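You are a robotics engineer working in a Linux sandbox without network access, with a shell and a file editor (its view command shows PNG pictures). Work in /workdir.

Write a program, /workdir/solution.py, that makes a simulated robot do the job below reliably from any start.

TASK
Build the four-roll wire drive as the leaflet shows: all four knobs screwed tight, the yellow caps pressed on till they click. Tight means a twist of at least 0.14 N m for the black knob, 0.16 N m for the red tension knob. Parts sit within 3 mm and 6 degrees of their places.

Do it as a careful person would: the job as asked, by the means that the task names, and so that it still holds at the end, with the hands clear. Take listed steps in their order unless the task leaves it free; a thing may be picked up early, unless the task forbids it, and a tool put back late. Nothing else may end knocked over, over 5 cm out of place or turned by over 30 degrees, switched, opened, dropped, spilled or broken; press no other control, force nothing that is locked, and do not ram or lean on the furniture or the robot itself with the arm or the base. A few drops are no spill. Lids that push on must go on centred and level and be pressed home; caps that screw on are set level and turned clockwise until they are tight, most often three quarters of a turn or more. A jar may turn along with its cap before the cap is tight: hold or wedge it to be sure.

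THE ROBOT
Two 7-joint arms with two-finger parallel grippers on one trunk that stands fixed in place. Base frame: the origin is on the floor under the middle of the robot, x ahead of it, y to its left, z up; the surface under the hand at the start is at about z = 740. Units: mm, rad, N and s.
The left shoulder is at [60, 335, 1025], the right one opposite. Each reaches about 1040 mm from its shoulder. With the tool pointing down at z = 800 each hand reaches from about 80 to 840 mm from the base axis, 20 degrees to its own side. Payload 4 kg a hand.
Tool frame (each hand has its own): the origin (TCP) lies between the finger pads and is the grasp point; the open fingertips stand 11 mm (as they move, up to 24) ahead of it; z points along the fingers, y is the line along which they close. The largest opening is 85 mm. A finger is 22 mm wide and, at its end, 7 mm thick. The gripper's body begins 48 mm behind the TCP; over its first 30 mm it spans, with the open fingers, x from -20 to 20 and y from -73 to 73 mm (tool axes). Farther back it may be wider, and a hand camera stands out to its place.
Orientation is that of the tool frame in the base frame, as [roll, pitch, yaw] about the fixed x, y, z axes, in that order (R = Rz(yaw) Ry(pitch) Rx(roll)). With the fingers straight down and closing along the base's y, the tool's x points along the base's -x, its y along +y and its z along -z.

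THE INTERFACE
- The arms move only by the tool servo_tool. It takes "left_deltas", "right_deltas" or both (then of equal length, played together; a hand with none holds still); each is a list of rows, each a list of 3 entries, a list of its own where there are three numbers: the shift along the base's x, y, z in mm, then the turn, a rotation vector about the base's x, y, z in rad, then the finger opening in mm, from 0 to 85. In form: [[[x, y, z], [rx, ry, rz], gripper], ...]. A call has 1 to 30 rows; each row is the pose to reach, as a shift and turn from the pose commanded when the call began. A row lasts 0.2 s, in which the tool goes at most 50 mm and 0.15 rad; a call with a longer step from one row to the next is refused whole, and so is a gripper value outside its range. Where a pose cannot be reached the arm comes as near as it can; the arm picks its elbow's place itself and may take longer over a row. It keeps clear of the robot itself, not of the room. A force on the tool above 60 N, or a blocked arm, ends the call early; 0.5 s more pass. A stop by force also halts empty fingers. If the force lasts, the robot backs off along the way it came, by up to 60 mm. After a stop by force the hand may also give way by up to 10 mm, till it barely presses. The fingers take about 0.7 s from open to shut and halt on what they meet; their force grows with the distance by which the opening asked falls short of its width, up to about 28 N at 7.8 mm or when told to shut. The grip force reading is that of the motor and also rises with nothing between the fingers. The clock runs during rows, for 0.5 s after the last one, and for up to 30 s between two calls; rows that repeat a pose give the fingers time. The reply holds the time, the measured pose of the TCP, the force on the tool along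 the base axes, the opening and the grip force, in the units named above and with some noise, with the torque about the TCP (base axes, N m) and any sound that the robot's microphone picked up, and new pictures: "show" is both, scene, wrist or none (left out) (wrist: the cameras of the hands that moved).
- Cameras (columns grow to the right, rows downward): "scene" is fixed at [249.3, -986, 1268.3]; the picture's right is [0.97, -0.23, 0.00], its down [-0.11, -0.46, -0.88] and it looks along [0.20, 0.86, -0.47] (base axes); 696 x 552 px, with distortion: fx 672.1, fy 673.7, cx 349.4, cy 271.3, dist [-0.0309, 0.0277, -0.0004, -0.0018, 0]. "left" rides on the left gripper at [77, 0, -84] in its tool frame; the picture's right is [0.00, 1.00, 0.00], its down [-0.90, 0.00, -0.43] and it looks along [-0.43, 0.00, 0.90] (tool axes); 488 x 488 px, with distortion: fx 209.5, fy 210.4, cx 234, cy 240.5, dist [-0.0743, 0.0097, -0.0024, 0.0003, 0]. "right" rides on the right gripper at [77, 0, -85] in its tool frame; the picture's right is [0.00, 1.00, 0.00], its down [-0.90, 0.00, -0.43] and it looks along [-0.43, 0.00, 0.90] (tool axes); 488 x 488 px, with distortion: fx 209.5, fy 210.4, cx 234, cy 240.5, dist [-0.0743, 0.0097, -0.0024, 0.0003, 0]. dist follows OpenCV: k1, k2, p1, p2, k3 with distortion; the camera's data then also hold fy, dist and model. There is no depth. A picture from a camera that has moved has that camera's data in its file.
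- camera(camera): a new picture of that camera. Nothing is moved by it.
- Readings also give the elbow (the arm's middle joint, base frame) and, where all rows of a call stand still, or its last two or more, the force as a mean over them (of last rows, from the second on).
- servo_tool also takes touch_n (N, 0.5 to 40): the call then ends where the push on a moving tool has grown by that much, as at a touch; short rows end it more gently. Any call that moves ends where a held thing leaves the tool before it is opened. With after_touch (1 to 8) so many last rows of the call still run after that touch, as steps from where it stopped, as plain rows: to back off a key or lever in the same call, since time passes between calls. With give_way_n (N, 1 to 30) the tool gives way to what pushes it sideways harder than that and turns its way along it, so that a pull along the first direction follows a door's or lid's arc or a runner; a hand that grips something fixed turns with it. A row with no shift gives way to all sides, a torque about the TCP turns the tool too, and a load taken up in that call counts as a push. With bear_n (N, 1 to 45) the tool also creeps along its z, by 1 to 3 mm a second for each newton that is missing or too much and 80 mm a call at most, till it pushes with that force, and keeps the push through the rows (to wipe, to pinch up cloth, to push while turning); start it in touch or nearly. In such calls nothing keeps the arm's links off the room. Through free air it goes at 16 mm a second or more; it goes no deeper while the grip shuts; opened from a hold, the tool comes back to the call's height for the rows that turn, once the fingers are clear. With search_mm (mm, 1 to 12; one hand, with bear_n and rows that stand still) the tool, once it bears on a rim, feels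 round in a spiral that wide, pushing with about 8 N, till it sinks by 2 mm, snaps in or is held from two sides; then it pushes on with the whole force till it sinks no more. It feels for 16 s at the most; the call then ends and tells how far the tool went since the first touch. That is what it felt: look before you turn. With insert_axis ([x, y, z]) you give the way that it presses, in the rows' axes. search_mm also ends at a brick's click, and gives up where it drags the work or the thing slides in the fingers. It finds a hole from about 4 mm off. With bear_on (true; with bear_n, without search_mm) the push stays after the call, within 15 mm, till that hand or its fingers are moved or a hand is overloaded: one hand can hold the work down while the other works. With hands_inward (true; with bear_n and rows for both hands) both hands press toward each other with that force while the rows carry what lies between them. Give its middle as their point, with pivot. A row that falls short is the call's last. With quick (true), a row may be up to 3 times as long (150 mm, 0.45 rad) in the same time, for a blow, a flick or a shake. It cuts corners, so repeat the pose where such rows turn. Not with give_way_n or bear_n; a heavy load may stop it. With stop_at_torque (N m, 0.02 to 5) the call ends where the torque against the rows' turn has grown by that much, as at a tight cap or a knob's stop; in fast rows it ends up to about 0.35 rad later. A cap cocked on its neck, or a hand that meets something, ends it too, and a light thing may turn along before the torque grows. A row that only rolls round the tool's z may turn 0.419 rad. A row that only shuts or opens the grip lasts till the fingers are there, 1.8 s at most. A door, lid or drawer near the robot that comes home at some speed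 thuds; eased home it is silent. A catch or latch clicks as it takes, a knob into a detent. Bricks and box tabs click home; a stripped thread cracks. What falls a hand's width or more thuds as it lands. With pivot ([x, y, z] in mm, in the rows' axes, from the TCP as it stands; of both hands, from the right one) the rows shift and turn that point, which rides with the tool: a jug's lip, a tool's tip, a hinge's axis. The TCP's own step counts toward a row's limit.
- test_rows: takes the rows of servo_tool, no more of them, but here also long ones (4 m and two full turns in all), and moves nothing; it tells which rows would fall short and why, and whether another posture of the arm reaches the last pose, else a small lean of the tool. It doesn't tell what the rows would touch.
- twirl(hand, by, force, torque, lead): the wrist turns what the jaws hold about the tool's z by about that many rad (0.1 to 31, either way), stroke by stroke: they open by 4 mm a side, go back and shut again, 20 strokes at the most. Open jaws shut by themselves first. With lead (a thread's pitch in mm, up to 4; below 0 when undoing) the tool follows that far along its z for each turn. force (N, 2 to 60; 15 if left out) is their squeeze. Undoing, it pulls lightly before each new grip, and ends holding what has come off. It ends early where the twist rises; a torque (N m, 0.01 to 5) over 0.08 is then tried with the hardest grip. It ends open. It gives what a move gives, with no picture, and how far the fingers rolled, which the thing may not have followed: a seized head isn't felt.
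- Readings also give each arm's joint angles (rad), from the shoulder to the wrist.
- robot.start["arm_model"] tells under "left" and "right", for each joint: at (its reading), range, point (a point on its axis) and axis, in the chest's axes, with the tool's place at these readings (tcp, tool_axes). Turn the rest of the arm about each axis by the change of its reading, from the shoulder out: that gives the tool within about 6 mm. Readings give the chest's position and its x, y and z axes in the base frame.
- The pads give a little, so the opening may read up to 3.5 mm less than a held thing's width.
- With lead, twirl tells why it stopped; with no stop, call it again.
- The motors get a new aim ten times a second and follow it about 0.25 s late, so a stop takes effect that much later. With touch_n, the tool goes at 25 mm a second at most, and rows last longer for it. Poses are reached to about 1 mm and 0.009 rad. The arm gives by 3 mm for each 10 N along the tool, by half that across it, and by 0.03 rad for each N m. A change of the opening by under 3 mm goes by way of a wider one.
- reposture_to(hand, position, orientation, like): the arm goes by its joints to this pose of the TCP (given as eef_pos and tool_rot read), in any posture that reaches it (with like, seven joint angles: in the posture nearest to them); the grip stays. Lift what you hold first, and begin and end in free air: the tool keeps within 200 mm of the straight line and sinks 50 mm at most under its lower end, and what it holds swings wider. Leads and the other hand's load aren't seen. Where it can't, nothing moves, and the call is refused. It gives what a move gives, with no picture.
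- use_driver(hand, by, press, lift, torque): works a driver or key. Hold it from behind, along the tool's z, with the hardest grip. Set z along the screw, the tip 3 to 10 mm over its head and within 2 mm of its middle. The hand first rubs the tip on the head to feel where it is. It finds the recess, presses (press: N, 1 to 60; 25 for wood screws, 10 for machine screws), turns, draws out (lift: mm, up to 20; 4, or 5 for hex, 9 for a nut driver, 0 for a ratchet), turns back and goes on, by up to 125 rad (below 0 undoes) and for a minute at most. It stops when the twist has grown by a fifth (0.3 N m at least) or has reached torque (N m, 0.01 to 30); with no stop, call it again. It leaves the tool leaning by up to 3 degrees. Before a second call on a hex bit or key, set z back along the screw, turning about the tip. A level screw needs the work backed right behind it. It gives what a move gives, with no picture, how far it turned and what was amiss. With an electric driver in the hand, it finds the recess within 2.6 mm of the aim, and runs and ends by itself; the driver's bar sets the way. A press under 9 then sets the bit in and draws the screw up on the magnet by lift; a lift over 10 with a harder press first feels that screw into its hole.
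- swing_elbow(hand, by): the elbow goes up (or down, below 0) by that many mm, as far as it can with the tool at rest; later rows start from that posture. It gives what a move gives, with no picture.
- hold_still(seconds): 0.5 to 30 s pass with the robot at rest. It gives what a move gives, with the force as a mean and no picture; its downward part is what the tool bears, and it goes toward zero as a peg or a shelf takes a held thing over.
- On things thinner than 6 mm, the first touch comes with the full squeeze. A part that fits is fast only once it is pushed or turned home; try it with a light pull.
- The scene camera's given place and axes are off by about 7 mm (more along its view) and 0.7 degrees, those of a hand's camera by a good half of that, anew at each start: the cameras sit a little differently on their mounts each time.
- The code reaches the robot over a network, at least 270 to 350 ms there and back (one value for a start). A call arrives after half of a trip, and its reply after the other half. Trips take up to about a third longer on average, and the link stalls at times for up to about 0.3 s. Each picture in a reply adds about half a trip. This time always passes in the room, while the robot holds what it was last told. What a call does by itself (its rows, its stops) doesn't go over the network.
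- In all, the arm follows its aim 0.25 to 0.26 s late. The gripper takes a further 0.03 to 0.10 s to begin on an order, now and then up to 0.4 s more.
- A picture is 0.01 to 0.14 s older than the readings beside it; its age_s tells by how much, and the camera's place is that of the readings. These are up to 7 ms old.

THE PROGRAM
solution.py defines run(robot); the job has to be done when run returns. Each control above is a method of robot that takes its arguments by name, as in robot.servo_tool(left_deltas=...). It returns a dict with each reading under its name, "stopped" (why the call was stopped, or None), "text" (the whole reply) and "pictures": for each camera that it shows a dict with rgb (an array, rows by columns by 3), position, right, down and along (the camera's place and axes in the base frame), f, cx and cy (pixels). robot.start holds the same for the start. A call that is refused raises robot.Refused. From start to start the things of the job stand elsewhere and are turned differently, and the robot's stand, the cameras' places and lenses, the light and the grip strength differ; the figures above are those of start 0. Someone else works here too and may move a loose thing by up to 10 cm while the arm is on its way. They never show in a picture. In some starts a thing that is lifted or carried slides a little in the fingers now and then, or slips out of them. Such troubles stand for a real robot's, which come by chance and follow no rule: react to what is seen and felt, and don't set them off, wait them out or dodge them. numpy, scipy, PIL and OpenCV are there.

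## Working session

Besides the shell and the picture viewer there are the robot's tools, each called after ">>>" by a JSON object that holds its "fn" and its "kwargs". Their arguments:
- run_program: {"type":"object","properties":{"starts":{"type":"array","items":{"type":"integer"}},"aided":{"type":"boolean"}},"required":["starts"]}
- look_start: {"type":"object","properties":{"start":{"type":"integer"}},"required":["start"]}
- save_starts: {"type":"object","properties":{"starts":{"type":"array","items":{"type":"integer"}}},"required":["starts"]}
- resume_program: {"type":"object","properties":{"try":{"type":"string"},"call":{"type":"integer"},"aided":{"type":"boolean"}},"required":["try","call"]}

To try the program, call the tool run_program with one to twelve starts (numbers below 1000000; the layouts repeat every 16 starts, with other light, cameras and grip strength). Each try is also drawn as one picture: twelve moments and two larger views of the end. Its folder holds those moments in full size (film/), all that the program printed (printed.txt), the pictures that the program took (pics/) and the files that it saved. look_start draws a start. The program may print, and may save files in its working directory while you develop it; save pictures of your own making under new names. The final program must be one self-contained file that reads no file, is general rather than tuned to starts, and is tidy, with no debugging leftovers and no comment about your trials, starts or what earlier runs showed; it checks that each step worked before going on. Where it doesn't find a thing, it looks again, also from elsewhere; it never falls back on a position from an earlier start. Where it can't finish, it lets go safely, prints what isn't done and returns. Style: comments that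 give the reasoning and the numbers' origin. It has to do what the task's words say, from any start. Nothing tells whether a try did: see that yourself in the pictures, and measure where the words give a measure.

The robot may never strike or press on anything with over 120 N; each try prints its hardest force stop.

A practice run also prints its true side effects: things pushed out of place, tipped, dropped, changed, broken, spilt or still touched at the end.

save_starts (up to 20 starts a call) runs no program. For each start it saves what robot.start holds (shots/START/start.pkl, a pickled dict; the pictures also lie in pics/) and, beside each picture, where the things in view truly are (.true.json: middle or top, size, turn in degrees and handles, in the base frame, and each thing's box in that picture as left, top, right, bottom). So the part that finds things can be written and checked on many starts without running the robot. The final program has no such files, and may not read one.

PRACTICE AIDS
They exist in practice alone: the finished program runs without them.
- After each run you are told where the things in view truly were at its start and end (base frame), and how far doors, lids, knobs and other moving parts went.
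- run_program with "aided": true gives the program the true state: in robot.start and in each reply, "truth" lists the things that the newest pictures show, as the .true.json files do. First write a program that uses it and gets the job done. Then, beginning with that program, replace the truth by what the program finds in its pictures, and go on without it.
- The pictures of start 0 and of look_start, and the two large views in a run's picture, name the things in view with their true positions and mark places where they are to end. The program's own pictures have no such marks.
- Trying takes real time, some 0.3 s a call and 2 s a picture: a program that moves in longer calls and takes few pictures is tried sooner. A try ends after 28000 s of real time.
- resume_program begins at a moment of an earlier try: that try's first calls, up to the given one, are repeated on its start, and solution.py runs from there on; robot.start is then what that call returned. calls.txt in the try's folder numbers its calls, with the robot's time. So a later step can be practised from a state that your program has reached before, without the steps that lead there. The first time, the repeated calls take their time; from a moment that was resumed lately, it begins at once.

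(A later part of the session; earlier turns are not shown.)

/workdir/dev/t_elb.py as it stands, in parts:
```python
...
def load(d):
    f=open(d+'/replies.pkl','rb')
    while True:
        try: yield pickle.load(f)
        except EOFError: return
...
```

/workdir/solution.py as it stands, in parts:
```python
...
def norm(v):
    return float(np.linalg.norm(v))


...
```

View /workdir/pics/end030.png

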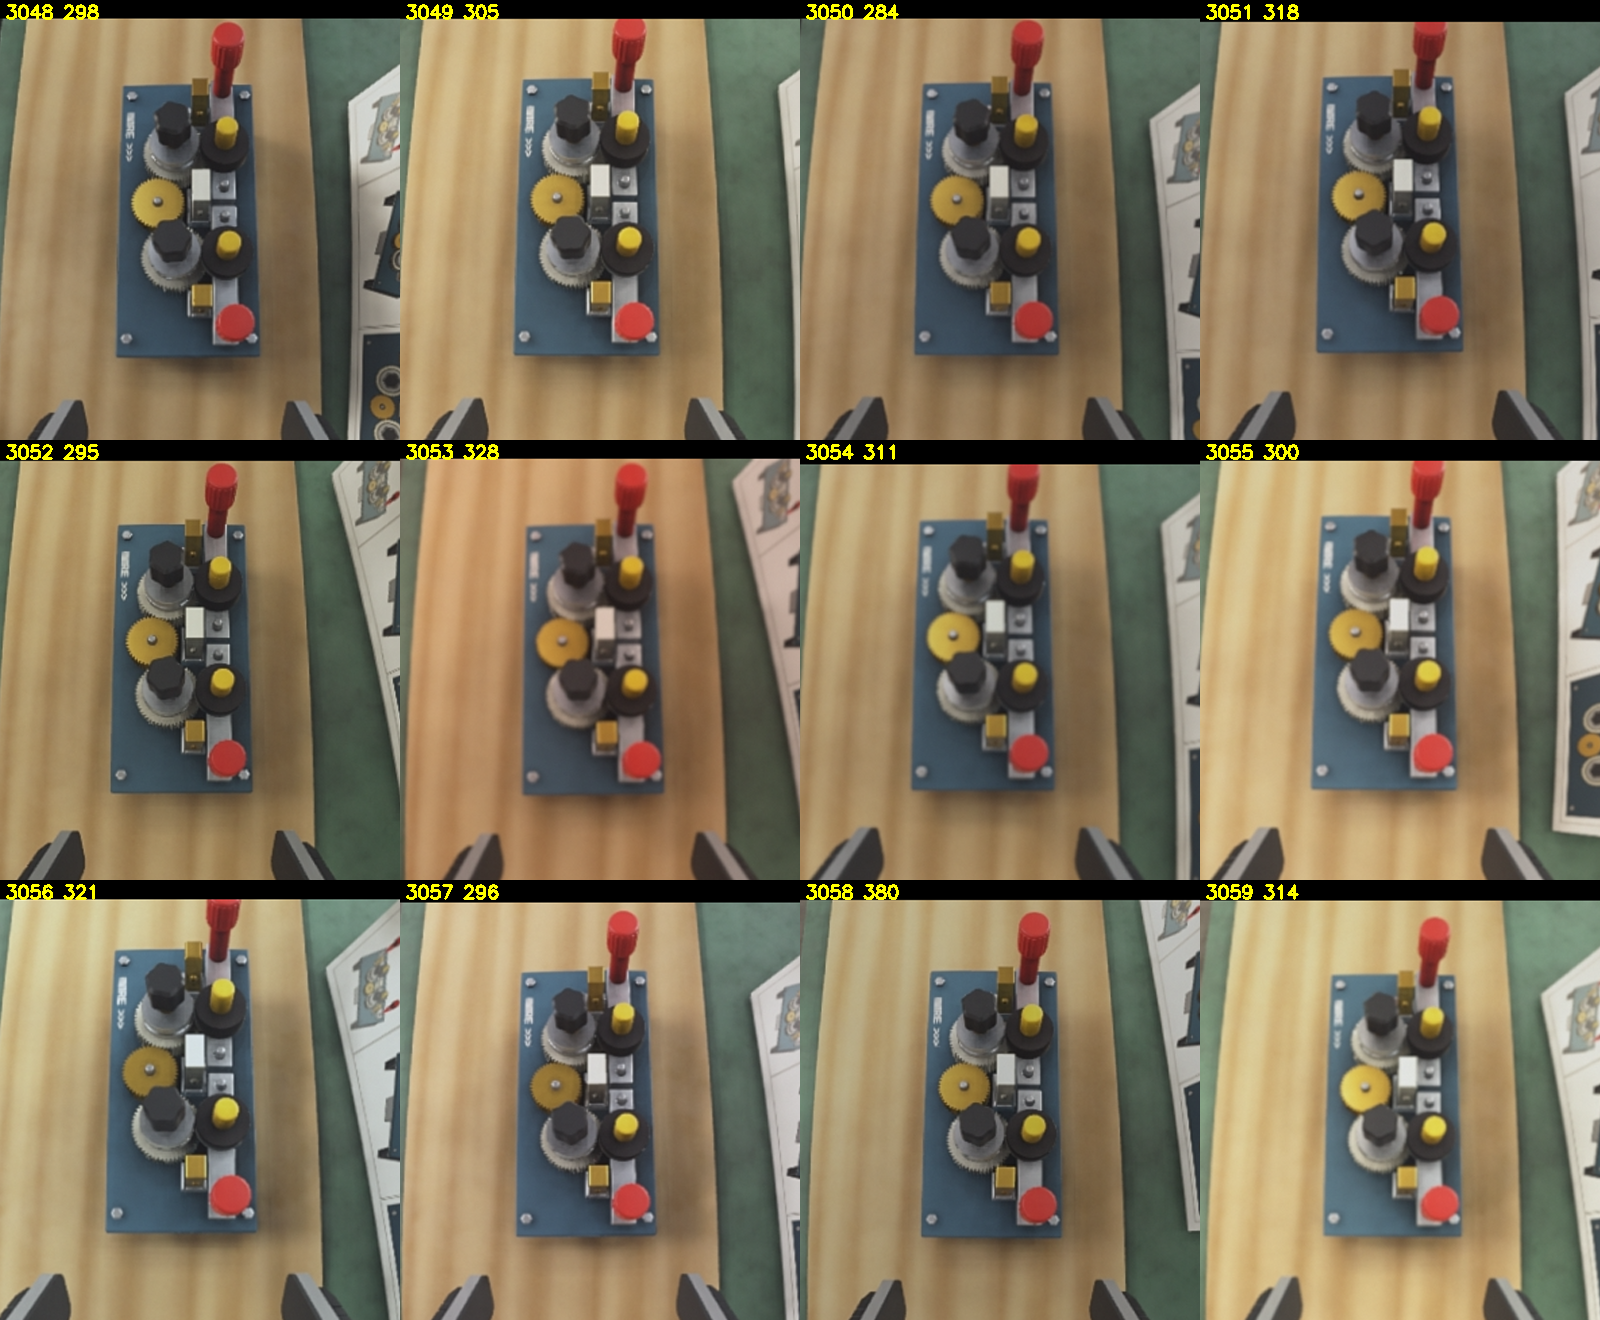

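>>> {"fn": "run_program", "kwargs": {"starts": [712336,712337,712338,712339,712340,712341,712342,712343,712356,712357,712358,712359]}}

```text
start 712336: the program ran to its end; ended at 898 s after 269 calls; force stops 0; side effects: none; picture: runs/031_start712336/film.png
truly, at the start (base frame, mm): brass pinion middle [378.0, -41.0, 756.0], turned 178.0 degrees; white wire guide middle [410.0, 99.0, 768.0], turned 102.0 degrees; white gear middle [589.0, 196.0, 756.0], turned 36.0 degrees; grooved drive roll middle [372.0, -144.0, 756.0], turned 147.0 degrees; pressure arm middle [561.0, 310.0, 767.0], turned 71.0 degrees; black pressure roll middle [274.0, 91.0, 751.0], turned -29.0 degrees; brass wire guide middle [372.0, 321.0, 768.0], turned -176.0 degrees; white gear middle [459.0, -495.0, 746.0], turned 171.0 degrees; grooved drive roll middle [546.0, -342.0, 756.0], turned 87.0 degrees; pressure arm middle [572.0, -478.0, 763.0], turned -151.0 degrees; black pressure roll middle [440.0, -397.0, 756.0], turned -8.0 degrees; brass wire guide middle [295.0, -303.0, 768.0], turned 177.0 degrees; black knob middle [300.0, 206.0, 762.0], turned -150.0 degrees; yellow axle cap middle [264.0, -99.0, 748.0], turned -125.0 degrees; red tension knob middle [330.0, 72.0, 773.0], turned 109.0 degrees; black knob middle [272.0, -199.0, 753.0], turned 90.0 degrees
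truly, at the end (base frame, mm): brass pinion middle [461.0, -60.0, 806.0], turned 118.0 degrees; white wire guide middle [495.0, -60.0, 818.0], turned 90.0 degrees; white gear middle [475.0, -14.0, 806.0], turned 66.0 degrees; grooved drive roll middle [475.0, -15.0, 818.0], turned -154.0 degrees; pressure arm middle [515.0, -1.0, 817.0], turned 90.0 degrees; black pressure roll middle [515.0, -15.0, 818.0], turned -43.0 degrees; brass wire guide middle [495.0, 22.0, 818.0], turned 90.0 degrees; white gear middle [474.0, -105.0, 806.0], turned -144.0 degrees; grooved drive roll middle [474.0, -105.0, 818.0], turned 131.0 degrees; pressure arm middle [515.0, -119.0, 817.0], turned -90.0 degrees; black pressure roll middle [515.0, -105.0, 818.0], turned 42.0 degrees; brass wire guide middle [495.0, -142.0, 818.0], turned 90.0 degrees; black knob middle [475.0, -15.0, 836.0], turned -107.0 degrees; yellow axle cap middle [515.0, -15.0, 832.0], turned -125.0 degrees; red tension knob middle [516.0, 44.0, 835.0], turned 159.0 degrees; black knob middle [475.0, -105.0, 836.0], turned 123.0 degrees
The wire drive is built.

start 712337: the program ran to its end; ended at 823 s after 249 calls; force stops 0; side effects: none; picture: runs/031_start712337/film.png
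truly, at the start (base frame, mm): brass pinion middle [353.0, -153.0, 756.0], turned -117.0 degrees; white wire guide middle [385.0, -379.0, 768.0], turned 45.0 degrees; white gear middle [655.0, 327.0, 746.0], turned -94.0 degrees; grooved drive roll middle [424.0, 243.0, 756.0], turned -139.0 degrees; pressure arm middle [514.0, 79.0, 767.0], turned 170.0 degrees; black pressure roll middle [370.0, 122.0, 756.0], turned -114.0 degrees; brass wire guide middle [414.0, 66.0, 768.0], turned 152.0 degrees; white gear middle [641.0, -279.0, 756.0], turned 110.0 degrees; grooved drive roll middle [414.0, -288.0, 756.0], turned -20.0 degrees; pressure arm middle [445.0, -507.0, 766.0], turned 87.0 degrees; black pressure roll middle [506.0, -549.0, 746.0], turned 47.0 degrees; brass wire guide middle [554.0, -455.0, 768.0], turned 162.0 degrees; black knob middle [365.0, 190.0, 762.0], turned -163.0 degrees; yellow axle cap middle [667.0, -154.0, 758.0], turned 65.0 degrees; red tension knob middle [515.0, 129.0, 773.0], turned -20.0 degrees; black knob middle [408.0, -191.0, 762.0], turned -85.0 degrees
truly, at the end (base frame, mm): brass pinion middle [512.0, -110.0, 806.0], turned -147.0 degrees; white wire guide middle [545.0, -111.0, 818.0], turned 90.0 degrees; white gear middle [525.0, -65.0, 806.0], turned -49.0 degrees; grooved drive roll middle [525.0, -65.0, 818.0], turned -94.0 degrees; pressure arm middle [566.0, -51.0, 817.0], turned 90.0 degrees; black pressure roll middle [566.0, -65.0, 818.0], turned -162.0 degrees; brass wire guide middle [545.0, -29.0, 818.0], turned 90.0 degrees; white gear middle [525.0, -155.0, 806.0], turned 95.0 degrees; grooved drive roll middle [525.0, -156.0, 818.0], turned -50.0 degrees; pressure arm middle [566.0, -169.0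, 817.0], turned -90.0 degrees; black pressure roll middle [566.0, -155.0, 818.0], turned -16.0 degrees; brass wire guide middle [545.0, -193.0, 818.0], turned 90.0 degrees; black knob middle [525.0, -65.0, 836.0], turned -114.0 degrees; yellow axle cap middle [566.0, -65.0, 832.0], turned 80.0 degrees; red tension knob middle [566.0, -6.0, 835.0], turned 13.0 degrees; black knob middle [525.0, -155.0, 836.0], turned -56.0 degrees
The wire drive is built.

start 712338: the program ran to its end; ended at 890 s after 253 calls; force stops 0; side effects: none; picture: runs/031_start712338/film.png
truly, at the start (base frame, mm): brass pinion middle [423.0, -232.0, 756.0], turned 41.0 degrees; white wire guide middle [672.0, 175.0, 768.0], turned -73.0 degrees; white gear middle [444.0, 158.0, 756.0], turned 88.0 degrees; grooved drive roll middle [381.0, 95.0, 753.0], turned -102.0 degrees; pressure arm middle [588.0, 243.0, 767.0], turned 88.0 degrees; black pressure roll middle [446.0, 79.0, 756.0], turned 173.0 degrees; brass wire guide middle [492.0, 101.0, 768.0], turned 164.0 degrees; white gear middle [655.0, -238.0, 756.0], turned 33.0 degrees; grooved drive roll middle [568.0, -195.0, 756.0], turned 91.0 degrees; pressure arm middle [704.0, -346.0, 767.0], turned -178.0 degrees; black pressure roll middle [491.0, -344.0, 756.0], turned -41.0 degrees; brass wire guide middle [597.0, -375.0, 758.0], turned 132.0 degrees; black knob middle [666.0, 255.0, 762.0], turned -80.0 degrees; yellow axle cap middle [601.0, 362.0, 758.0], turned -88.0 degrees; red tension knob middle [361.0, 244.0, 763.0], turned -130.0 degrees; black knob middle [574.0, -267.0, 762.0], turned 26.0 degrees
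truly, at the end (base frame, mm): brass pinion middle [562.0, 40.0, 806.0], turned 85.0 degrees; white wire guide middle [595.0, 41.0, 818.0], turned -90.0 degrees; white gear middle [575.0, 86.0, 806.0], turned 117.0 degrees; grooved drive roll middle [575.0, 85.0, 818.0], turned -166.0 degrees; pressure arm middle [616.0, 99.0, 817.0], turned 90.0 degrees; black pressure roll middle [616.0, 85.0, 818.0], turned 141.0 degrees; brass wire guide middle [596.0, 122.0, 818.0], turned 89.0 degrees; white gear middle [575.0, -5.0, 806.0], turned 62.0 degrees; grooved drive roll middle [575.0, -5.0, 818.0], turned 120.0 degrees; pressure arm middle [615.0, -19.0, 817.0], turned -90.0 degrees; black pressure roll middle [615.0, -5.0, 818.0], turned 16.0 degrees; brass wire guide middle [595.0, -42.0, 818.0], turned 90.0 degrees; black knob middle [575.0, 86.0, 836.0], turned -53.0 degrees; yellow axle cap middle [616.0, 85.0, 832.0], turned -132.0 degrees; red tension knob middle [616.0, 144.0, 835.0], turned -118.0 degrees; black knob middle [575.0, -4.0, 836.0], turned 78.0 degrees
white gear: the fingers did not close on it as they should
The wire drive is built.

start 712339: the program ran to its end; ended at 921 s after 273 calls; force stops 0; side effects: none; picture: runs/031_start712339/film.png
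truly, at the start (base frame, mm): brass pinion middle [457.0, 220.0, 756.0], turned 171.0 degrees; white wire guide middle [389.0, -376.0, 768.0], turned -146.0 degrees; white gear middle [578.0, 60.0, 756.0], turned -179.0 degrees; grooved drive roll middle [524.0, 207.0, 756.0], turned -137.0 degrees; pressure arm middle [626.0, 122.0, 767.0], turned 173.0 degrees; black pressure roll middle [420.0, 71.0, 756.0], turned -88.0 degrees; brass wire guide middle [664.0, 193.0, 768.0], turned -64.0 degrees; white gear middle [659.0, -134.0, 756.0], turned 79.0 degrees; grooved drive roll middle [626.0, -597.0, 746.0], turned 48.0 degrees; pressure arm middle [383.0, -518.0, 767.0], turned 160.0 degrees; black pressure roll middle [374.0, -236.0, 756.0], turned -109.0 degrees; brass wire guide middle [452.0, -327.0, 768.0], turned -16.0 degrees; black knob middle [312.0, 134.0, 753.0], turned 78.0 degrees; yellow axle cap middle [445.0, -157.0, 758.0], turned 164.0 degrees; red tension knob middle [666.0, 8.0, 773.0], turned -157.0 degrees; black knob middle [318.0, -338.0, 752.0], turned 166.0 degrees
truly, at the end (base frame, mm): brass pinion middle [511.0, -159.0, 806.0], turned 105.0 degrees; white wire guide middle [545.0, -159.0, 818.0], turned -90.0 degrees; white gear middle [524.0, -115.0, 806.0], turned 157.0 degrees; grooved drive roll middle [524.0, -114.0, 818.0], turned -91.0 degrees; pressure arm middle [565.0, -100.0, 817.0], turned 90.0 degrees; black pressure roll middle [564.0, -114.0, 818.0], turned -47.0 degrees; brass wire guide middle [544.0, -78.0, 818.0], turned -90.0 degrees; white gear middle [524.0, -204.0, 806.0], turned 79.0 degrees; grooved drive roll middle [525.0, -205.0, 818.0], turned -14.0 degrees; pressure arm middle [565.0, -218.0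, 817.0], turned -90.0 degrees; black pressure roll middle [565.0, -204.0, 818.0], turned -135.0 degrees; brass wire guide middle [545.0, -241.0, 818.0], turned -90.0 degrees; black knob middle [524.0, -114.0, 836.0], turned 180.0 degrees; yellow axle cap middle [565.0, -114.0, 832.0], turned 165.0 degrees; red tension knob middle [564.0, -55.0, 835.0], turned -163.0 degrees; black knob middle [525.0, -204.0, 836.0], turned -174.0 degrees
The wire drive is built.

start 712340: the program ran to its end; ended at 1076 s after 304 calls; force stops 0; side effects: none; picture: runs/031_start712340/film.png
truly, at the start (base frame, mm): brass pinion middle [386.0, -193.0, 755.0], turned -152.0 degrees; white wire guide middle [372.0, -108.0, 758.0], turned 46.0 degrees; white gear middle [582.0, 343.0, 756.0], turned 66.0 degrees; grooved drive roll middle [702.0, 157.0, 756.0], turned -145.0 degrees; pressure arm middle [511.0, 302.0, 767.0], turned 73.0 degrees; black pressure roll middle [379.0, 312.0, 752.0], turned -129.0 degrees; brass wire guide middle [472.0, -109.0, 768.0], turned 82.0 degrees; white gear middle [697.0, -55.0, 756.0], turned 151.0 degrees; grooved drive roll middle [446.0, -34.0, 756.0], turned -154.0 degrees; pressure arm middle [649.0, -255.0, 767.0], turned -90.0 degrees; black pressure roll middle [667.0, -361.0, 752.0], turned -37.0 degrees; brass wire guide middle [415.0, 26.0, 768.0], turned -179.0 degrees; black knob middle [771.0, 299.0, 752.0], turned -132.0 degrees; yellow axle cap middle [700.0, 379.0, 758.0], turned -107.0 degrees; red tension knob middle [658.0, 467.0, 763.0], turned -38.0 degrees; black knob middle [747.0, -165.0, 753.0], turned -86.0 degrees
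truly, at the end (base frame, mm): brass pinion middle [560.0, 40.0, 806.0], turned -98.0 degrees; white wire guide middle [594.0, 40.0, 818.0], turned 90.0 degrees; white gear middle [573.0, 85.0, 806.0], turned 20.0 degrees; grooved drive roll middle [573.0, 85.0, 818.0], turned -176.0 degrees; pressure arm middle [614.0, 99.0, 817.0], turned 90.0 degrees; black pressure roll middle [615.0, 85.0, 818.0], turned -136.0 degrees; brass wire guide middle [595.0, -42.0, 818.0], turned 90.0 degrees; white gear middle [574.0, -6.0, 806.0], turned -149.0 degrees; grooved drive roll middle [573.0, -5.0, 818.0], turned -137.0 degrees; pressure arm middle [614.0, -19.0, 817.0], turned -90.0 degrees; black pressure roll middle [614.0, -5.0, 818.0], turned 20.0 degrees; brass wire guide middle [594.0, 122.0, 818.0], turned -90.0 degrees; black knob middle [574.0, 85.0, 837.0], turned 165.0 degrees; yellow axle cap middle [614.0, 85.0, 832.0], turned -152.0 degrees; red tension knob middle [614.0, 144.0, 835.0], turned -14.0 degrees; black knob middle [574.0, -5.0, 836.0], turned 70.0 degrees
grooved drive roll: the fingers did not close on it as they should
The wire drive is built.

start 712341: the program ran to its end; ended at 972 s after 297 calls; force stops 0; side effects: none; picture: runs/031_start712341/film.png
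truly, at the start (base frame, mm): brass pinion middle [553.0, 37.0, 756.0], turned 51.0 degrees; white wire guide middle [263.0, -230.0, 768.0], turned 110.0 degrees; white gear middle [576.0, 261.0, 754.0], turned 132.0 degrees; grooved drive roll middle [246.0, 311.0, 756.0], turned 38.0 degrees; pressure arm middle [525.0, 407.0, 764.0], turned 106.0 degrees; black pressure roll middle [391.0, 396.0, 751.0], turned -94.0 degrees; brass wire guide middle [425.0, 155.0, 768.0], turned -108.0 degrees; white gear middle [324.0, -221.0, 756.0], turned 58.0 degrees; grooved drive roll middle [406.0, -433.0, 746.0], turned 66.0 degrees; pressure arm middle [491.0, -379.0, 767.0], turned 54.0 degrees; black pressure roll middle [324.0, -365.0, 756.0], turned 88.0 degrees; brass wire guide middle [252.0, -68.0, 768.0], turned -117.0 degrees; black knob middle [593.0, -27.0, 753.0], turned -92.0 degrees; yellow axle cap middle [279.0, -9.0, 758.0], turned 17.0 degrees; red tension knob middle [418.0, 338.0, 773.0], turned -167.0 degrees; black knob middle [403.0, -241.0, 762.0], turned -163.0 degrees
truly, at the end (base frame, mm): brass pinion middle [412.0, -9.0, 806.0], turned 5.0 degrees; white wire guide middle [446.0, -10.0, 818.0], turned 90.0 degrees; white gear middle [425.0, 36.0, 806.0], turned 76.0 degrees; grooved drive roll middle [425.0, 36.0, 818.0], turned -18.0 degrees; pressure arm middle [466.0, 50.0, 817.0], turned 90.0 degrees; black pressure roll middle [467.0, 36.0, 818.0], turned -96.0 degrees; brass wire guide middle [445.0, 72.0, 818.0], turned -90.0 degrees; white gear middle [425.0, -54.0, 806.0], turned 88.0 degrees; grooved drive roll middle [426.0, -54.0, 818.0], turned 51.0 degrees; pressure arm middle [466.0, -69.0, 817.0], turned -90.0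 degrees; black pressure roll middle [467.0, -55.0, 818.0], turned 64.0 degrees; brass wire guide middle [446.0, -92.0, 818.0], turned -90.0 degrees; black knob middle [425.0, 36.0, 836.0], turned -139.0 degrees; yellow axle cap middle [466.0, -55.0, 832.0], turned -16.0 degrees; red tension knob middle [466.0, 95.0, 835.0], turned -138.0 degrees; black knob middle [425.0, -54.0, 837.0], turned -115.0 degrees
grooved drive roll: stopped in row 9 (right hand): the held thing left the tool
The wire drive is built.

start 712342: the program ran to its end; ended at 849 s after 249 calls; force stops 0; side effects: none; picture: runs/031_start712342/film.png
truly, at the start (base frame, mm): brass pinion middle [247.0, -243.0, 756.0], turned -26.0 degrees; white wire guide middle [221.0, -187.0, 758.0], turned -90.0 degrees; white gear middle [382.0, 188.0, 756.0], turned 68.0 degrees; grooved drive roll middle [526.0, 265.0, 756.0], turned 81.0 degrees; pressure arm middle [580.0, 352.0, 766.0], turned -160.0 degrees; black pressure roll middle [384.0, 261.0, 756.0], turned 29.0 degrees; brass wire guide middle [261.0, -126.0, 768.0], turned 35.0 degrees; white gear middle [455.0, -187.0, 756.0], turned 16.0 degrees; grooved drive roll middle [543.0, -77.0, 756.0], turned 116.0 degrees; pressure arm middle [317.0, -234.0, 767.0], turned 71.0 degrees; black pressure roll middle [449.0, -456.0, 746.0], turned -109.0 degrees; brass wire guide middle [310.0, -13.0, 768.0], turned -120.0 degrees; black knob middle [216.0, 134.0, 752.0], turned -137.0 degrees; yellow axle cap middle [432.0, 309.0, 758.0], turned -88.0 degrees; red tension knob middle [288.0, 144.0, 773.0], turned 106.0 degrees; black knob middle [587.0, -259.0, 752.0], turned -121.0 degrees
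truly, at the end (base frame, mm): brass pinion middle [411.0, -10.0, 806.0], turned 17.0 degrees; white wire guide middle [445.0, -10.0, 818.0], turned -90.0 degrees; white gear middle [424.0, 35.0, 806.0], turned 53.0 degrees; grooved drive roll middle [424.0, 35.0, 818.0], turned 50.0 degrees; pressure arm middle [465.0, 49.0, 817.0], turned 90.0 degrees; black pressure roll middle [465.0, 35.0, 818.0], turned -14.0 degrees; brass wire guide middle [445.0, -91.0, 818.0], turned 90.0 degrees; white gear middle [424.0, -55.0, 806.0], turned 31.0 degrees; grooved drive roll middle [424.0, -54.0, 818.0], turned 175.0 degrees; pressure arm middle [465.0, -68.0, 817.0], turned -90.0 degrees; black pressure roll middle [465.0, -54.0, 818.0], turned -137.0 degrees; brass wire guide middle [445.0, 72.0, 818.0], turned -91.0 degrees; black knob middle [425.0, 35.0, 837.0], turned -22.0 degrees; yellow axle cap middle [465.0, 35.0, 832.0], turned -43.0 degrees; red tension knob middle [466.0, 94.0, 835.0], turned 137.0 degrees; black knob middle [424.0, -55.0, 837.0], turned -73.0 degrees
The wire drive is built.

start 712343: the program ran to its end; ended at 947 s after 277 calls; force stops 0; side effects: none; picture: runs/031_start712343/film.png
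truly, at the start (base frame, mm): brass pinion middle [272.0, -178.0, 756.0], turned -52.0 degrees; white wire guide middle [528.0, 89.0, 768.0], turned 142.0 degrees; white gear middle [310.0, 304.0, 756.0], turned 89.0 degrees; grooved drive roll middle [227.0, 43.0, 752.0], turned -68.0 degrees; pressure arm middle [369.0, 417.0, 767.0], turned -158.0 degrees; black pressure roll middle [223.0, 281.0, 751.0], turned -104.0 degrees; brass wire guide middle [549.0, 379.0, 768.0], turned 109.0 degrees; white gear middle [552.0, -36.0, 756.0], turned -154.0 degrees; grooved drive roll middle [374.0, -313.0, 756.0], turned -178.0 degrees; pressure arm middle [380.0, -187.0, 767.0], turned 152.0 degrees; black pressure roll middle [229.0, -107.0, 752.0], turned -166.0 degrees; brass wire guide middle [291.0, 105.0, 768.0], turned 139.0 degrees; black knob middle [335.0, 74.0, 762.0], turned -154.0 degrees; yellow axle cap middle [285.0, 193.0, 758.0], turned 0.0 degrees; red tension knob middle [480.0, 382.0, 773.0], turned -58.0 degrees; black knob middle [338.0, -114.0, 762.0], turned 19.0 degrees
truly, at the end (base frame, mm): brass pinion middle [411.0, 41.0, 806.0], turned -45.0 degrees; white wire guide middle [445.0, 40.0, 818.0], turned 90.0 degrees; white gear middle [424.0, 86.0, 806.0], turned 64.0 degrees; grooved drive roll middle [424.0, 86.0, 818.0], turned -113.0 degrees; pressure arm middle [465.0, 100.0, 817.0], turned 91.0 degrees; black pressure roll middle [465.0, 86.0, 818.0], turned -75.0 degrees; brass wire guide middle [445.0, 123.0, 818.0], turned 91.0 degrees; white gear middle [425.0, -5.0, 806.0], turned 161.0 degrees; grooved drive roll middle [425.0, -4.0, 818.0], turned 136.0 degrees; pressure arm middle [466.0, -18.0, 817.0], turned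 -89.0 degrees; black pressure roll middle [465.0, -4.0, 818.0], turned 161.0 degrees; brass wire guide middle [446.0, -41.0, 818.0], turned 91.0 degrees; black knob middle [424.0, 86.0, 837.0], turned -122.0 degrees; yellow axle cap middle [465.0, 86.0, 832.0], turned -29.0 degrees; red tension knob middle [465.0, 145.0, 835.0], turned -37.0 degrees; black knob middle [425.0, -4.0, 837.0], turned 72.0 degrees
black pressure roll: stopped in row 5 (right hand): the held thing left the tool
The wire drive is built.

start 712356: the program ran to its end; ended at 941 s after 271 calls; force stops 0; side effects: none; picture: runs/031_start712356/film.png
truly, at the start (base frame, mm): brass pinion middle [386.0, -193.0, 755.0], turned -152.0 degrees; white wire guide middle [372.0, -108.0, 758.0], turned 46.0 degrees; white gear middle [582.0, 343.0, 756.0], turned 66.0 degrees; grooved drive roll middle [702.0, 157.0, 756.0], turned -145.0 degrees; pressure arm middle [511.0, 302.0, 767.0], turned 73.0 degrees; black pressure roll middle [379.0, 312.0, 752.0], turned -129.0 degrees; brass wire guide middle [472.0, -109.0, 768.0], turned 82.0 degrees; white gear middle [697.0, -55.0, 756.0], turned 151.0 degrees; grooved drive roll middle [446.0, -34.0, 756.0], turned -154.0 degrees; pressure arm middle [649.0, -255.0, 767.0], turned -90.0 degrees; black pressure roll middle [667.0, -361.0, 752.0], turned -37.0 degrees; brass wire guide middle [415.0, 26.0, 768.0], turned -179.0 degrees; black knob middle [771.0, 299.0, 752.0], turned -132.0 degrees; yellow axle cap middle [700.0, 379.0, 758.0], turned -107.0 degrees; red tension knob middle [658.0, 467.0, 763.0], turned -38.0 degrees; black knob middle [747.0, -165.0, 753.0], turned -86.0 degrees
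truly, at the end (base frame, mm): brass pinion middle [561.0, 40.0, 806.0], turned -95.0 degrees; white wire guide middle [595.0, 40.0, 818.0], turned 90.0 degrees; white gear middle [575.0, 85.0, 806.0], turned 111.0 degrees; grooved drive roll middle [575.0, 85.0, 818.0], turned -114.0 degrees; pressure arm middle [616.0, 99.0, 817.0], turned 90.0 degrees; black pressure roll middle [616.0, 85.0, 818.0], turned -164.0 degrees; brass wire guide middle [595.0, -42.0, 818.0], turned 90.0 degrees; white gear middle [574.0, -5.0, 806.0], turned -149.0 degrees; grooved drive roll middle [575.0, -5.0, 818.0], turned -124.0 degrees; pressure arm middle [616.0, -19.0, 817.0], turned -90.0 degrees; black pressure roll middle [615.0, -5.0, 818.0], turned 26.0 degrees; brass wire guide middle [596.0, 122.0, 818.0], turned -90.0 degrees; black knob middle [575.0, 85.0, 836.0], turned 159.0 degrees; yellow axle cap middle [616.0, 85.0, 832.0], turned -62.0 degrees; red tension knob middle [616.0, 144.0, 835.0], turned -14.0 degrees; black knob middle [575.0, -5.0, 836.0], turned 56.0 degrees
The wire drive is built.

start 712357: the program ran to its end; ended at 929 s after 270 calls; force stops 0; side effects: none; picture: runs/031_start712357/film.png
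truly, at the start (base frame, mm): brass pinion middle [553.0, 37.0, 756.0], turned 51.0 degrees; white wire guide middle [263.0, -230.0, 768.0], turned 110.0 degrees; white gear middle [576.0, 261.0, 754.0], turned 132.0 degrees; grooved drive roll middle [246.0, 311.0, 756.0], turned 38.0 degrees; pressure arm middle [525.0, 407.0, 764.0], turned 106.0 degrees; black pressure roll middle [391.0, 396.0, 751.0], turned -94.0 degrees; brass wire guide middle [425.0, 155.0, 768.0], turned -108.0 degrees; white gear middle [324.0, -221.0, 756.0], turned 58.0 degrees; grooved drive roll middle [406.0, -433.0, 746.0], turned 66.0 degrees; pressure arm middle [491.0, -379.0, 767.0], turned 54.0 degrees; black pressure roll middle [324.0, -365.0, 756.0], turned 88.0 degrees; brass wire guide middle [252.0, -68.0, 768.0], turned -117.0 degrees; black knob middle [593.0, -27.0, 753.0], turned -92.0 degrees; yellow axle cap middle [279.0, -9.0, 758.0], turned 17.0 degrees; red tension knob middle [418.0, 338.0, 773.0], turned -167.0 degrees; black knob middle [403.0, -241.0, 762.0], turned -163.0 degrees
truly, at the end (base frame, mm): brass pinion middle [411.0, -9.0, 806.0], turned 97.0 degrees; white wire guide middle [445.0, -10.0, 818.0], turned 90.0 degrees; white gear middle [424.0, 36.0, 806.0], turned 84.0 degrees; grooved drive roll middle [424.0, 36.0, 818.0], turned -8.0 degrees; pressure arm middle [465.0, 50.0, 817.0], turned 90.0 degrees; black pressure roll middle [465.0, 36.0, 818.0], turned -95.0 degrees; brass wire guide middle [445.0, 72.0, 818.0], turned -90.0 degrees; white gear middle [424.0, -54.0, 806.0], turned 88.0 degrees; grooved drive roll middle [424.0, -55.0, 818.0], turned 50.0 degrees; pressure arm middle [465.0, -69.0, 817.0], turned -90.0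 degrees; black pressure roll middle [464.0, -55.0, 818.0], turned 44.0 degrees; brass wire guide middle [445.0, -92.0, 818.0], turned -90.0 degrees; black knob middle [425.0, 35.0, 837.0], turned -133.0 degrees; yellow axle cap middle [465.0, -55.0, 832.0], turned -13.0 degrees; red tension knob middle [466.0, 94.0, 835.0], turned -137.0 degrees; black knob middle [424.0, -55.0, 836.0], turned -119.0 degrees
black pressure roll: stopped in row 7 (left hand): the held thing left the tool
The wire drive is built.

start 712358: the program ran to its end; ended at 889 s after 302 calls; force stops 0; side effects: none; picture: runs/031_start712358/film.png
truly, at the start (base frame, mm): brass pinion middle [247.0, -243.0, 756.0], turned -26.0 degrees; white wire guide middle [221.0, -187.0, 758.0], turned -90.0 degrees; white gear middle [382.0, 188.0, 756.0], turned 68.0 degrees; grooved drive roll middle [526.0, 265.0, 756.0], turned 81.0 degrees; pressure arm middle [579.0, 352.0, 766.0], turned -160.0 degrees; black pressure roll middle [384.0, 261.0, 756.0], turned 29.0 degrees; brass wire guide middle [261.0, -126.0, 768.0], turned 35.0 degrees; white gear middle [455.0, -187.0, 756.0], turned 16.0 degrees; grooved drive roll middle [543.0, -77.0, 756.0], turned 116.0 degrees; pressure arm middle [317.0, -234.0, 767.0], turned 71.0 degrees; black pressure roll middle [449.0, -456.0, 746.0], turned -109.0 degrees; brass wire guide middle [310.0, -13.0, 768.0], turned -120.0 degrees; black knob middle [216.0, 134.0, 752.0], turned -137.0 degrees; yellow axle cap middle [432.0, 309.0, 758.0], turned -88.0 degrees; red tension knob middle [288.0, 144.0, 773.0], turned 106.0 degrees; black knob middle [587.0, -259.0, 752.0], turned -121.0 degrees
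truly, at the end (base frame, mm): brass pinion middle [412.0, -11.0, 806.0], turned -44.0 degrees; white wire guide middle [446.0, -10.0, 818.0], turned -90.0 degrees; white gear middle [425.0, 35.0, 806.0], turned 52.0 degrees; grooved drive roll middle [425.0, 34.0, 818.0], turned 125.0 degrees; pressure arm middle [466.0, 48.0, 817.0], turned 90.0 degrees; black pressure roll middle [465.0, 34.0, 818.0], turned -2.0 degrees; brass wire guide middle [446.0, -92.0, 818.0], turned 90.0 degrees; white gear middle [425.0, -55.0, 806.0], turned 31.0 degrees; grooved drive roll middle [425.0, -56.0, 818.0], turned 176.0 degrees; pressure arm middle [466.0, -70.0, 817.0], turned -90.0 degrees; black pressure roll middle [466.0, -56.0, 818.0], turned -155.0 degrees; brass wire guide middle [446.0, 71.0, 818.0], turned -90.0 degrees; black knob middle [425.0, 35.0, 836.0], turned -23.0 degrees; yellow axle cap middle [466.0, 34.0, 832.0], turned -42.0 degrees; red tension knob middle [466.0, 94.0, 835.0], turned 149.0 degrees; black knob middle [425.0, -55.0, 836.0], turned -75.0 degrees
The wire drive is built.

start 712359: the program ran to its end; ended at 892 s after 262 calls; force stops 0; side effects: none; picture: runs/031_start712359/film.png
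truly, at the start (base frame, mm): brass pinion middle [272.0, -178.0, 756.0], turned -52.0 degrees; white wire guide middle [528.0, 89.0, 768.0], turned 142.0 degrees; white gear middle [310.0, 304.0, 756.0], turned 89.0 degrees; grooved drive roll middle [227.0, 43.0, 752.0], turned -68.0 degrees; pressure arm middle [369.0, 417.0, 767.0], turned -158.0 degrees; black pressure roll middle [223.0, 281.0, 751.0], turned -104.0 degrees; brass wire guide middle [549.0, 379.0, 768.0], turned 109.0 degrees; white gear middle [552.0, -36.0, 756.0], turned -154.0 degrees; grooved drive roll middle [374.0, -313.0, 756.0], turned -178.0 degrees; pressure arm middle [380.0, -187.0, 767.0], turned 152.0 degrees; black pressure roll middle [229.0, -107.0, 752.0], turned -166.0 degrees; brass wire guide middle [291.0, 105.0, 768.0], turned 139.0 degrees; black knob middle [335.0, 74.0, 762.0], turned -154.0 degrees; yellow axle cap middle [285.0, 193.0, 758.0], turned 0.0 degrees; red tension knob middle [480.0, 382.0, 773.0], turned -58.0 degrees; black knob middle [338.0, -114.0, 762.0], turned 19.0 degrees
truly, at the end (base frame, mm): brass pinion middle [411.0, 40.0, 806.0], turned -10.0 degrees; white wire guide middle [445.0, 40.0, 818.0], turned 90.0 degrees; white gear middle [424.0, 85.0, 806.0], turned 59.0 degrees; grooved drive roll middle [424.0, 85.0, 818.0], turned -119.0 degrees; pressure arm middle [465.0, 100.0, 817.0], turned 90.0 degrees; black pressure roll middle [466.0, 86.0, 818.0], turned -74.0 degrees; brass wire guide middle [444.0, 123.0, 818.0], turned 90.0 degrees; white gear middle [425.0, -5.0, 806.0], turned 162.0 degrees; grooved drive roll middle [425.0, -5.0, 818.0], turned 152.0 degrees; pressure arm middle [466.0, -18.0, 817.0], turned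 -90.0 degrees; black pressure roll middle [466.0, -4.0, 818.0], turned 161.0 degrees; brass wire guide middle [445.0, -42.0, 818.0], turned 91.0 degrees; black knob middle [424.0, 85.0, 836.0], turned -77.0 degrees; yellow axle cap middle [465.0, 86.0, 832.0], turned -14.0 degrees; red tension knob middle [465.0, 144.0, 835.0], turned -37.0 degrees; black knob middle [425.0, -5.0, 836.0], turned 59.0 degrees
The wire drive is built.
```

```bash
cd /workdir; cmp solution.py runs/031_start712359/solution.py && cmp solution.py runs/030_start3048/solution.py && echo identical; python3 - <<'E'
import glob,json,os,numpy as np,cv2
plates={712336:(485,-60),712337:(535,-110),712338:(585,40),712339:(535,-160),712340:(584,40),712341:(435,-10),712342:(435,-10),712343:(435,40),712356:(585,40),712357:(435,-10),712358:(435,-10),712359:(435,40)}
def proj(c,P):
    p=np.array(P)-np.array(c['position']); z=p@c['along']
    return c['cx']+c['f']*(p@c['right'])/z, c['cy']+c['f']*(p@c['down'])/z, z, np.linalg.norm(p)
tiles=[]
for s,(x,y) in plates.items():
    best=None
    for f in sorted(glob.glob(f'runs/031_start{s}/pics/*_right.json'))[-4:]:
        u,v,z,d=proj(json.load(open(f)),(x+10,y,820))
        if z>0 and 100<u<390 and 100<v<390 and d<260: best=(f,u,v)
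    f,u,v=best
    im=cv2.imread(f.replace('.json','.png'))
    t=cv2.warpAffine(im,np.array([[1.35,0,200-1.35*u],[0,1.35,190-1.35*v]]),(400,400),flags=cv2.INTER_CUBIC)
    cv2.putText(t,f'{s}',(5,18),0,0.6,(0,255,255),2)
    tiles.append(t)
cv2.imwrite('pics/end031.png',np.vstack([np.hstack(tiles[i:i+4]) for i in range(0,12,4)]))
# around the missed grips: pictures that see the part's first place from near
for run,P in (('030_start3058',[(601,362,758)]),('031_start712338',[(444,158,756),(655,-238,756)]),('031_start712340',[(702,157,756),(446,-34,756)])):
    for p in P:
        L=[]
        for f in sorted(glob.glob(f'runs/{run}/pics/*t.json')):
            u,v,z,d=proj(json.load(open(f)),p)
            if z>0 and 60<u<420 and 60<v<340 and d<380: L.append(f'{os.path.basename(f)[:5]}:{d:.0f}')
        print(run,p,' '.join(L[:60]))
E
```

```text
identical
030_start3058 (601, 362, 758) 004_l:311 009_l:361 010_l:323 042_l:307 045_l:354 048_l:353 049_l:314 086_l:159 087_l:160 126_l:308 142_l:308 156_l:174 168_l:306 172_l:359 173_l:348 183_l:176 341_l:351 377_l:306
031_start712338 (444, 158, 756) 000_l:359 002_l:269 004_l:306 010_l:170 015_l:162 019_l:273 021_l:318 027_l:221 031_l:236 035_l:232 051_r:218 055_r:235 056_l:225 060_l:267 064_l:284 082_l:269 099_r:208 102_r:237 106_r:245 115_l:174 122_l:334 130_r:364 138_l:341 147_r:370 152_l:230 155_l:259 181_l:317 217_l:243 220_l:258 224_l:263 254_l:339 294_l:272 295_l:307
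031_start712338 (655, -238, 756) 001_r:326 005_r:332 007_r:325 018_r:322 023_r:351 024_r:341 037_r:170 065_r:254 090_r:225 107_r:195 182_r:204 215_r:377 255_r:327 259_r:311 292_r:307 293_r:321
031_start712340 (702, 157, 756) 001_l:350 002_l:265 005_l:305 015_l:277 019_l:275 041_l:246 046_l:219 050_l:240 064_l:221 068_l:242 073_l:209 077_l:224 086_r:338 088_l:172 092_l:163 095_l:346 096_l:262 099_l:314 102_l:155 106_l:279 109_l:284 114_l:337 118_l:341 122_r:212 126_r:227 138_l:216 142_l:235 152_l:238 157_l:246 159_l:251 167_l:208 168_l:212 170_l:224 174_l:180 179_l:260 183_l:286 208_l:244 230_r:328 269_l:255 272_l:245 312_l:248 320_r:358 350_l:346 351_l:262 352_l:298
031_start712340 (446, -34, 756) 002_l:336 002_r:275 004_l:378 004_r:314 015_l:238 019_l:236 026_r:257 030_r:254 032_l:211 037_l:263 041_l:275 042_l:186 050_l:348 051_l:175 055_l:250 059_l:267 060_l:166 064_l:285 068_l:300 073_l:328 077_l:337 082_r:262 086_r:273 096_l:337 096_r:278 097_r:327 106_l:239 109_l:244 111_l:172 114_l:240 118_l:247 122_r:339 126_r:347 130_r:318 134_r:326 138_l:339 142_l:352 146_r:321 150_r:333 179_l:293 208_l:325 217_r:334 222_r:296 225_r:307 230_r:215 236_r:261 263_r:299 320_r:304 349_r:337 351_l:336 351_r:278 352_l:365 353_r:313
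```

View /workdir/pics/end031.png

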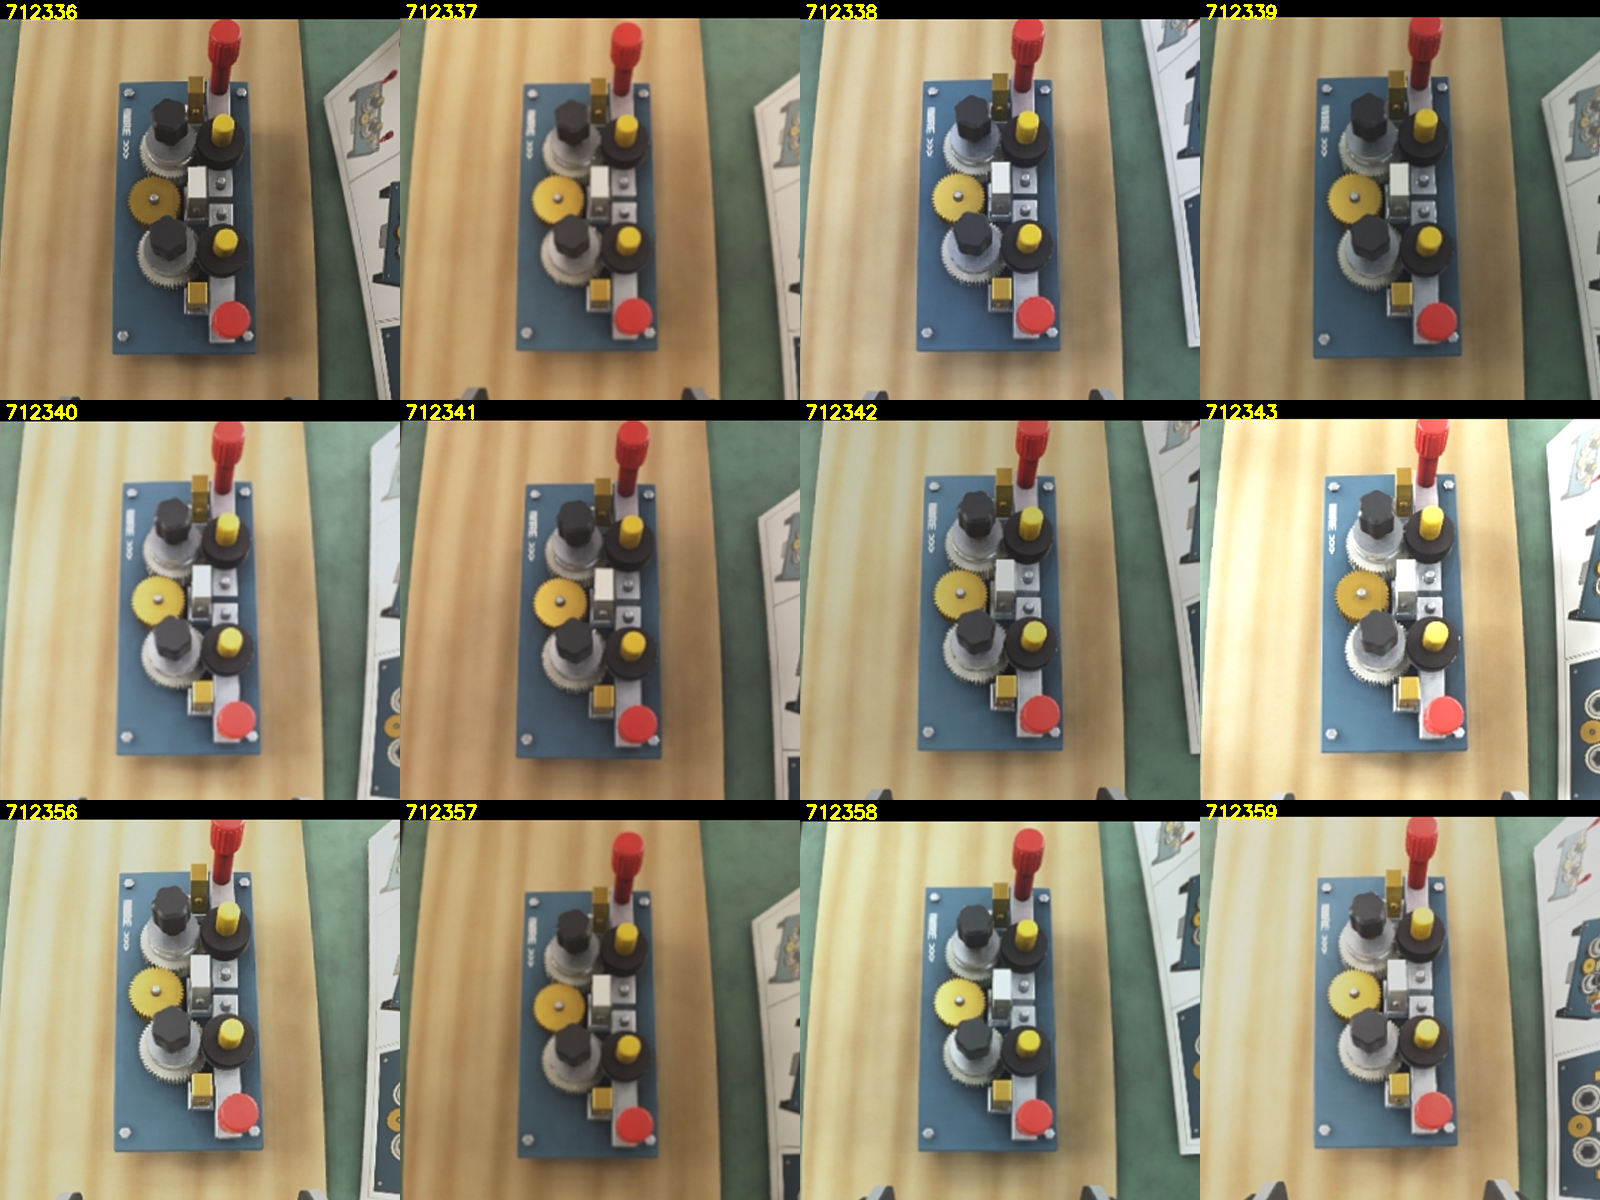

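```bash
cd /workdir; python3 - <<'E'
import glob,os,numpy as np,cv2
cols=[]
for run,n in (('030_start3058',156),('031_start712338',10),('031_start712340',88)):
    fs=[f for f in sorted(glob.glob(f'runs/{run}/pics/*_left.png')) if int(os.path.basename(f)[:3])>=n][:2]
    col=[]
    for f in fs:
        im=cv2.imread(f); cv2.putText(im,run[9:]+' '+os.path.basename(f)[:3],(5,20),0,0.7,(0,255,255),2); col.append(im)
    cols.append(np.vstack(col))
cv2.imwrite('pics/missed031.png',np.hstack(cols))
E
ls runs/030_start3058/pics | grep png | sed -n '/^156/,/^200/p' | tr '\n' ' ' | cut -c1-600
```

```text
156_left.png 156_right.png 159_left.png 162_left.png 164_left.png 164_right.png 167_right.png 168_left.png 168_right.png 169_left.png 169_right.png 171_left.png 171_right.png 172_left.png 172_right.png 173_left.png 173_right.png 174_left.png 174_right.png 175_left.png 175_right.png 179_right.png 182_right.png 183_left.png 183_right.png 186_left.png 190_left.png 217_left.png 218_left.png 218_right.png 219_right.png 222_right.png 228_right.png 306_right.png 307_left.png 307_right.png 310_left.png 315_left.png 341_left.png 342_left.png 342_right.png 346_right.png 349_right.png 376_right.png 377_l
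```

View /workdir/pics/missed031.png

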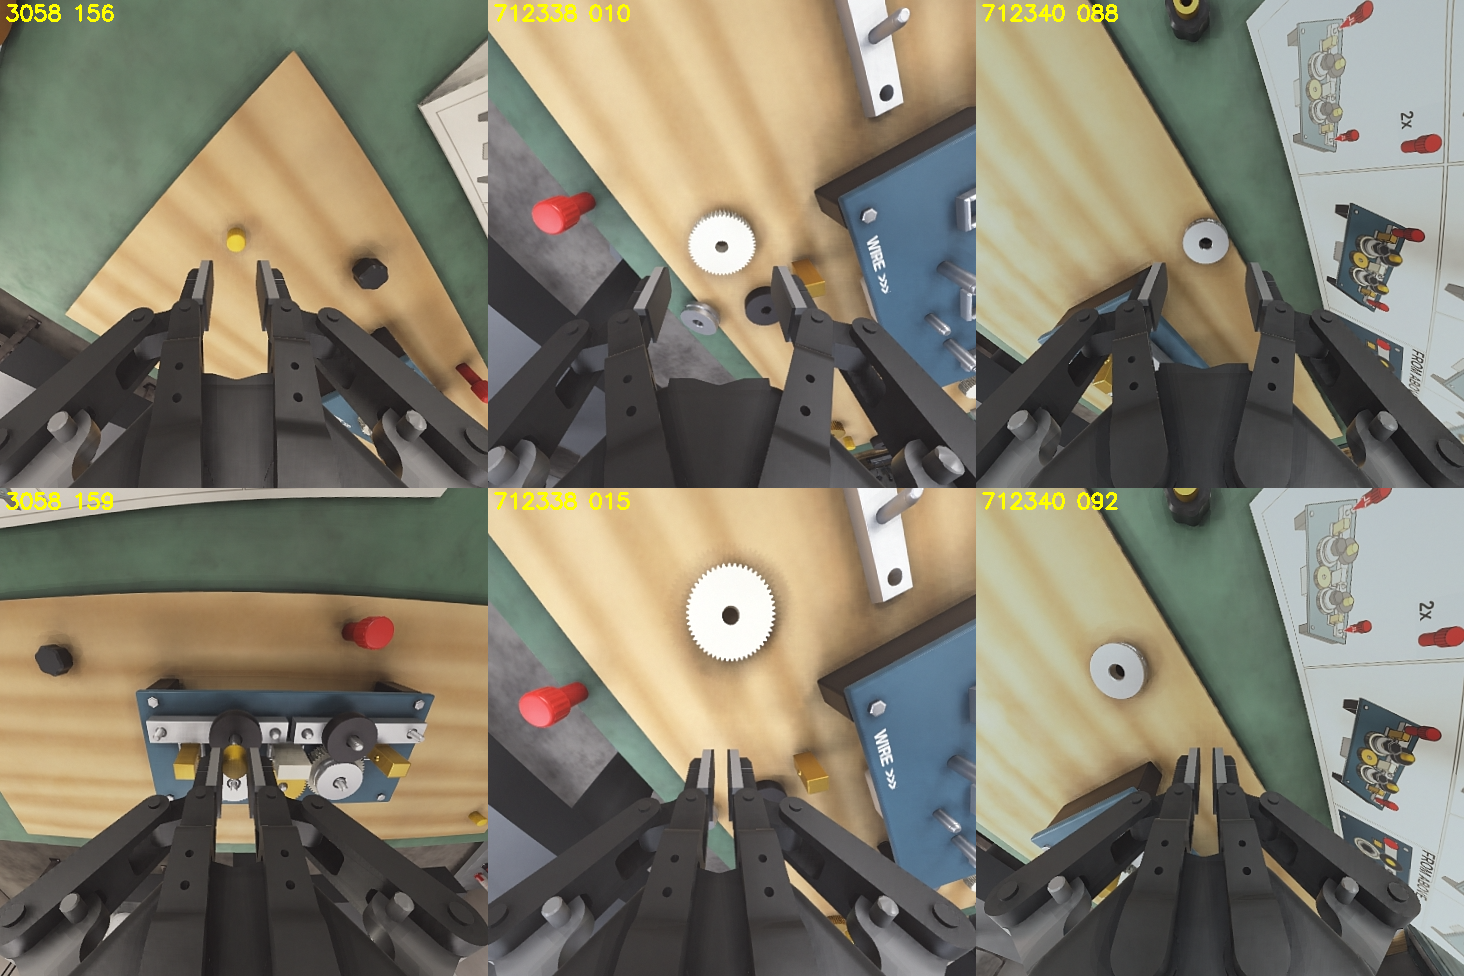

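```bash
cd /workdir; python3 -c "
import cv2,numpy as np
cv2.imwrite('pics/missed3058.png',np.hstack([cv2.imread(f'runs/030_start3058/pics/{n}_right.png') for n in (164,167)]))"; cat runs/030_*/printed.txt runs/031_*/printed.txt | sed 's/.*: //' | sort | uniq -c
```

```text
     24 The wire drive is built.
      3 the fingers did not close on it as they should
      5 the held thing left the tool
```

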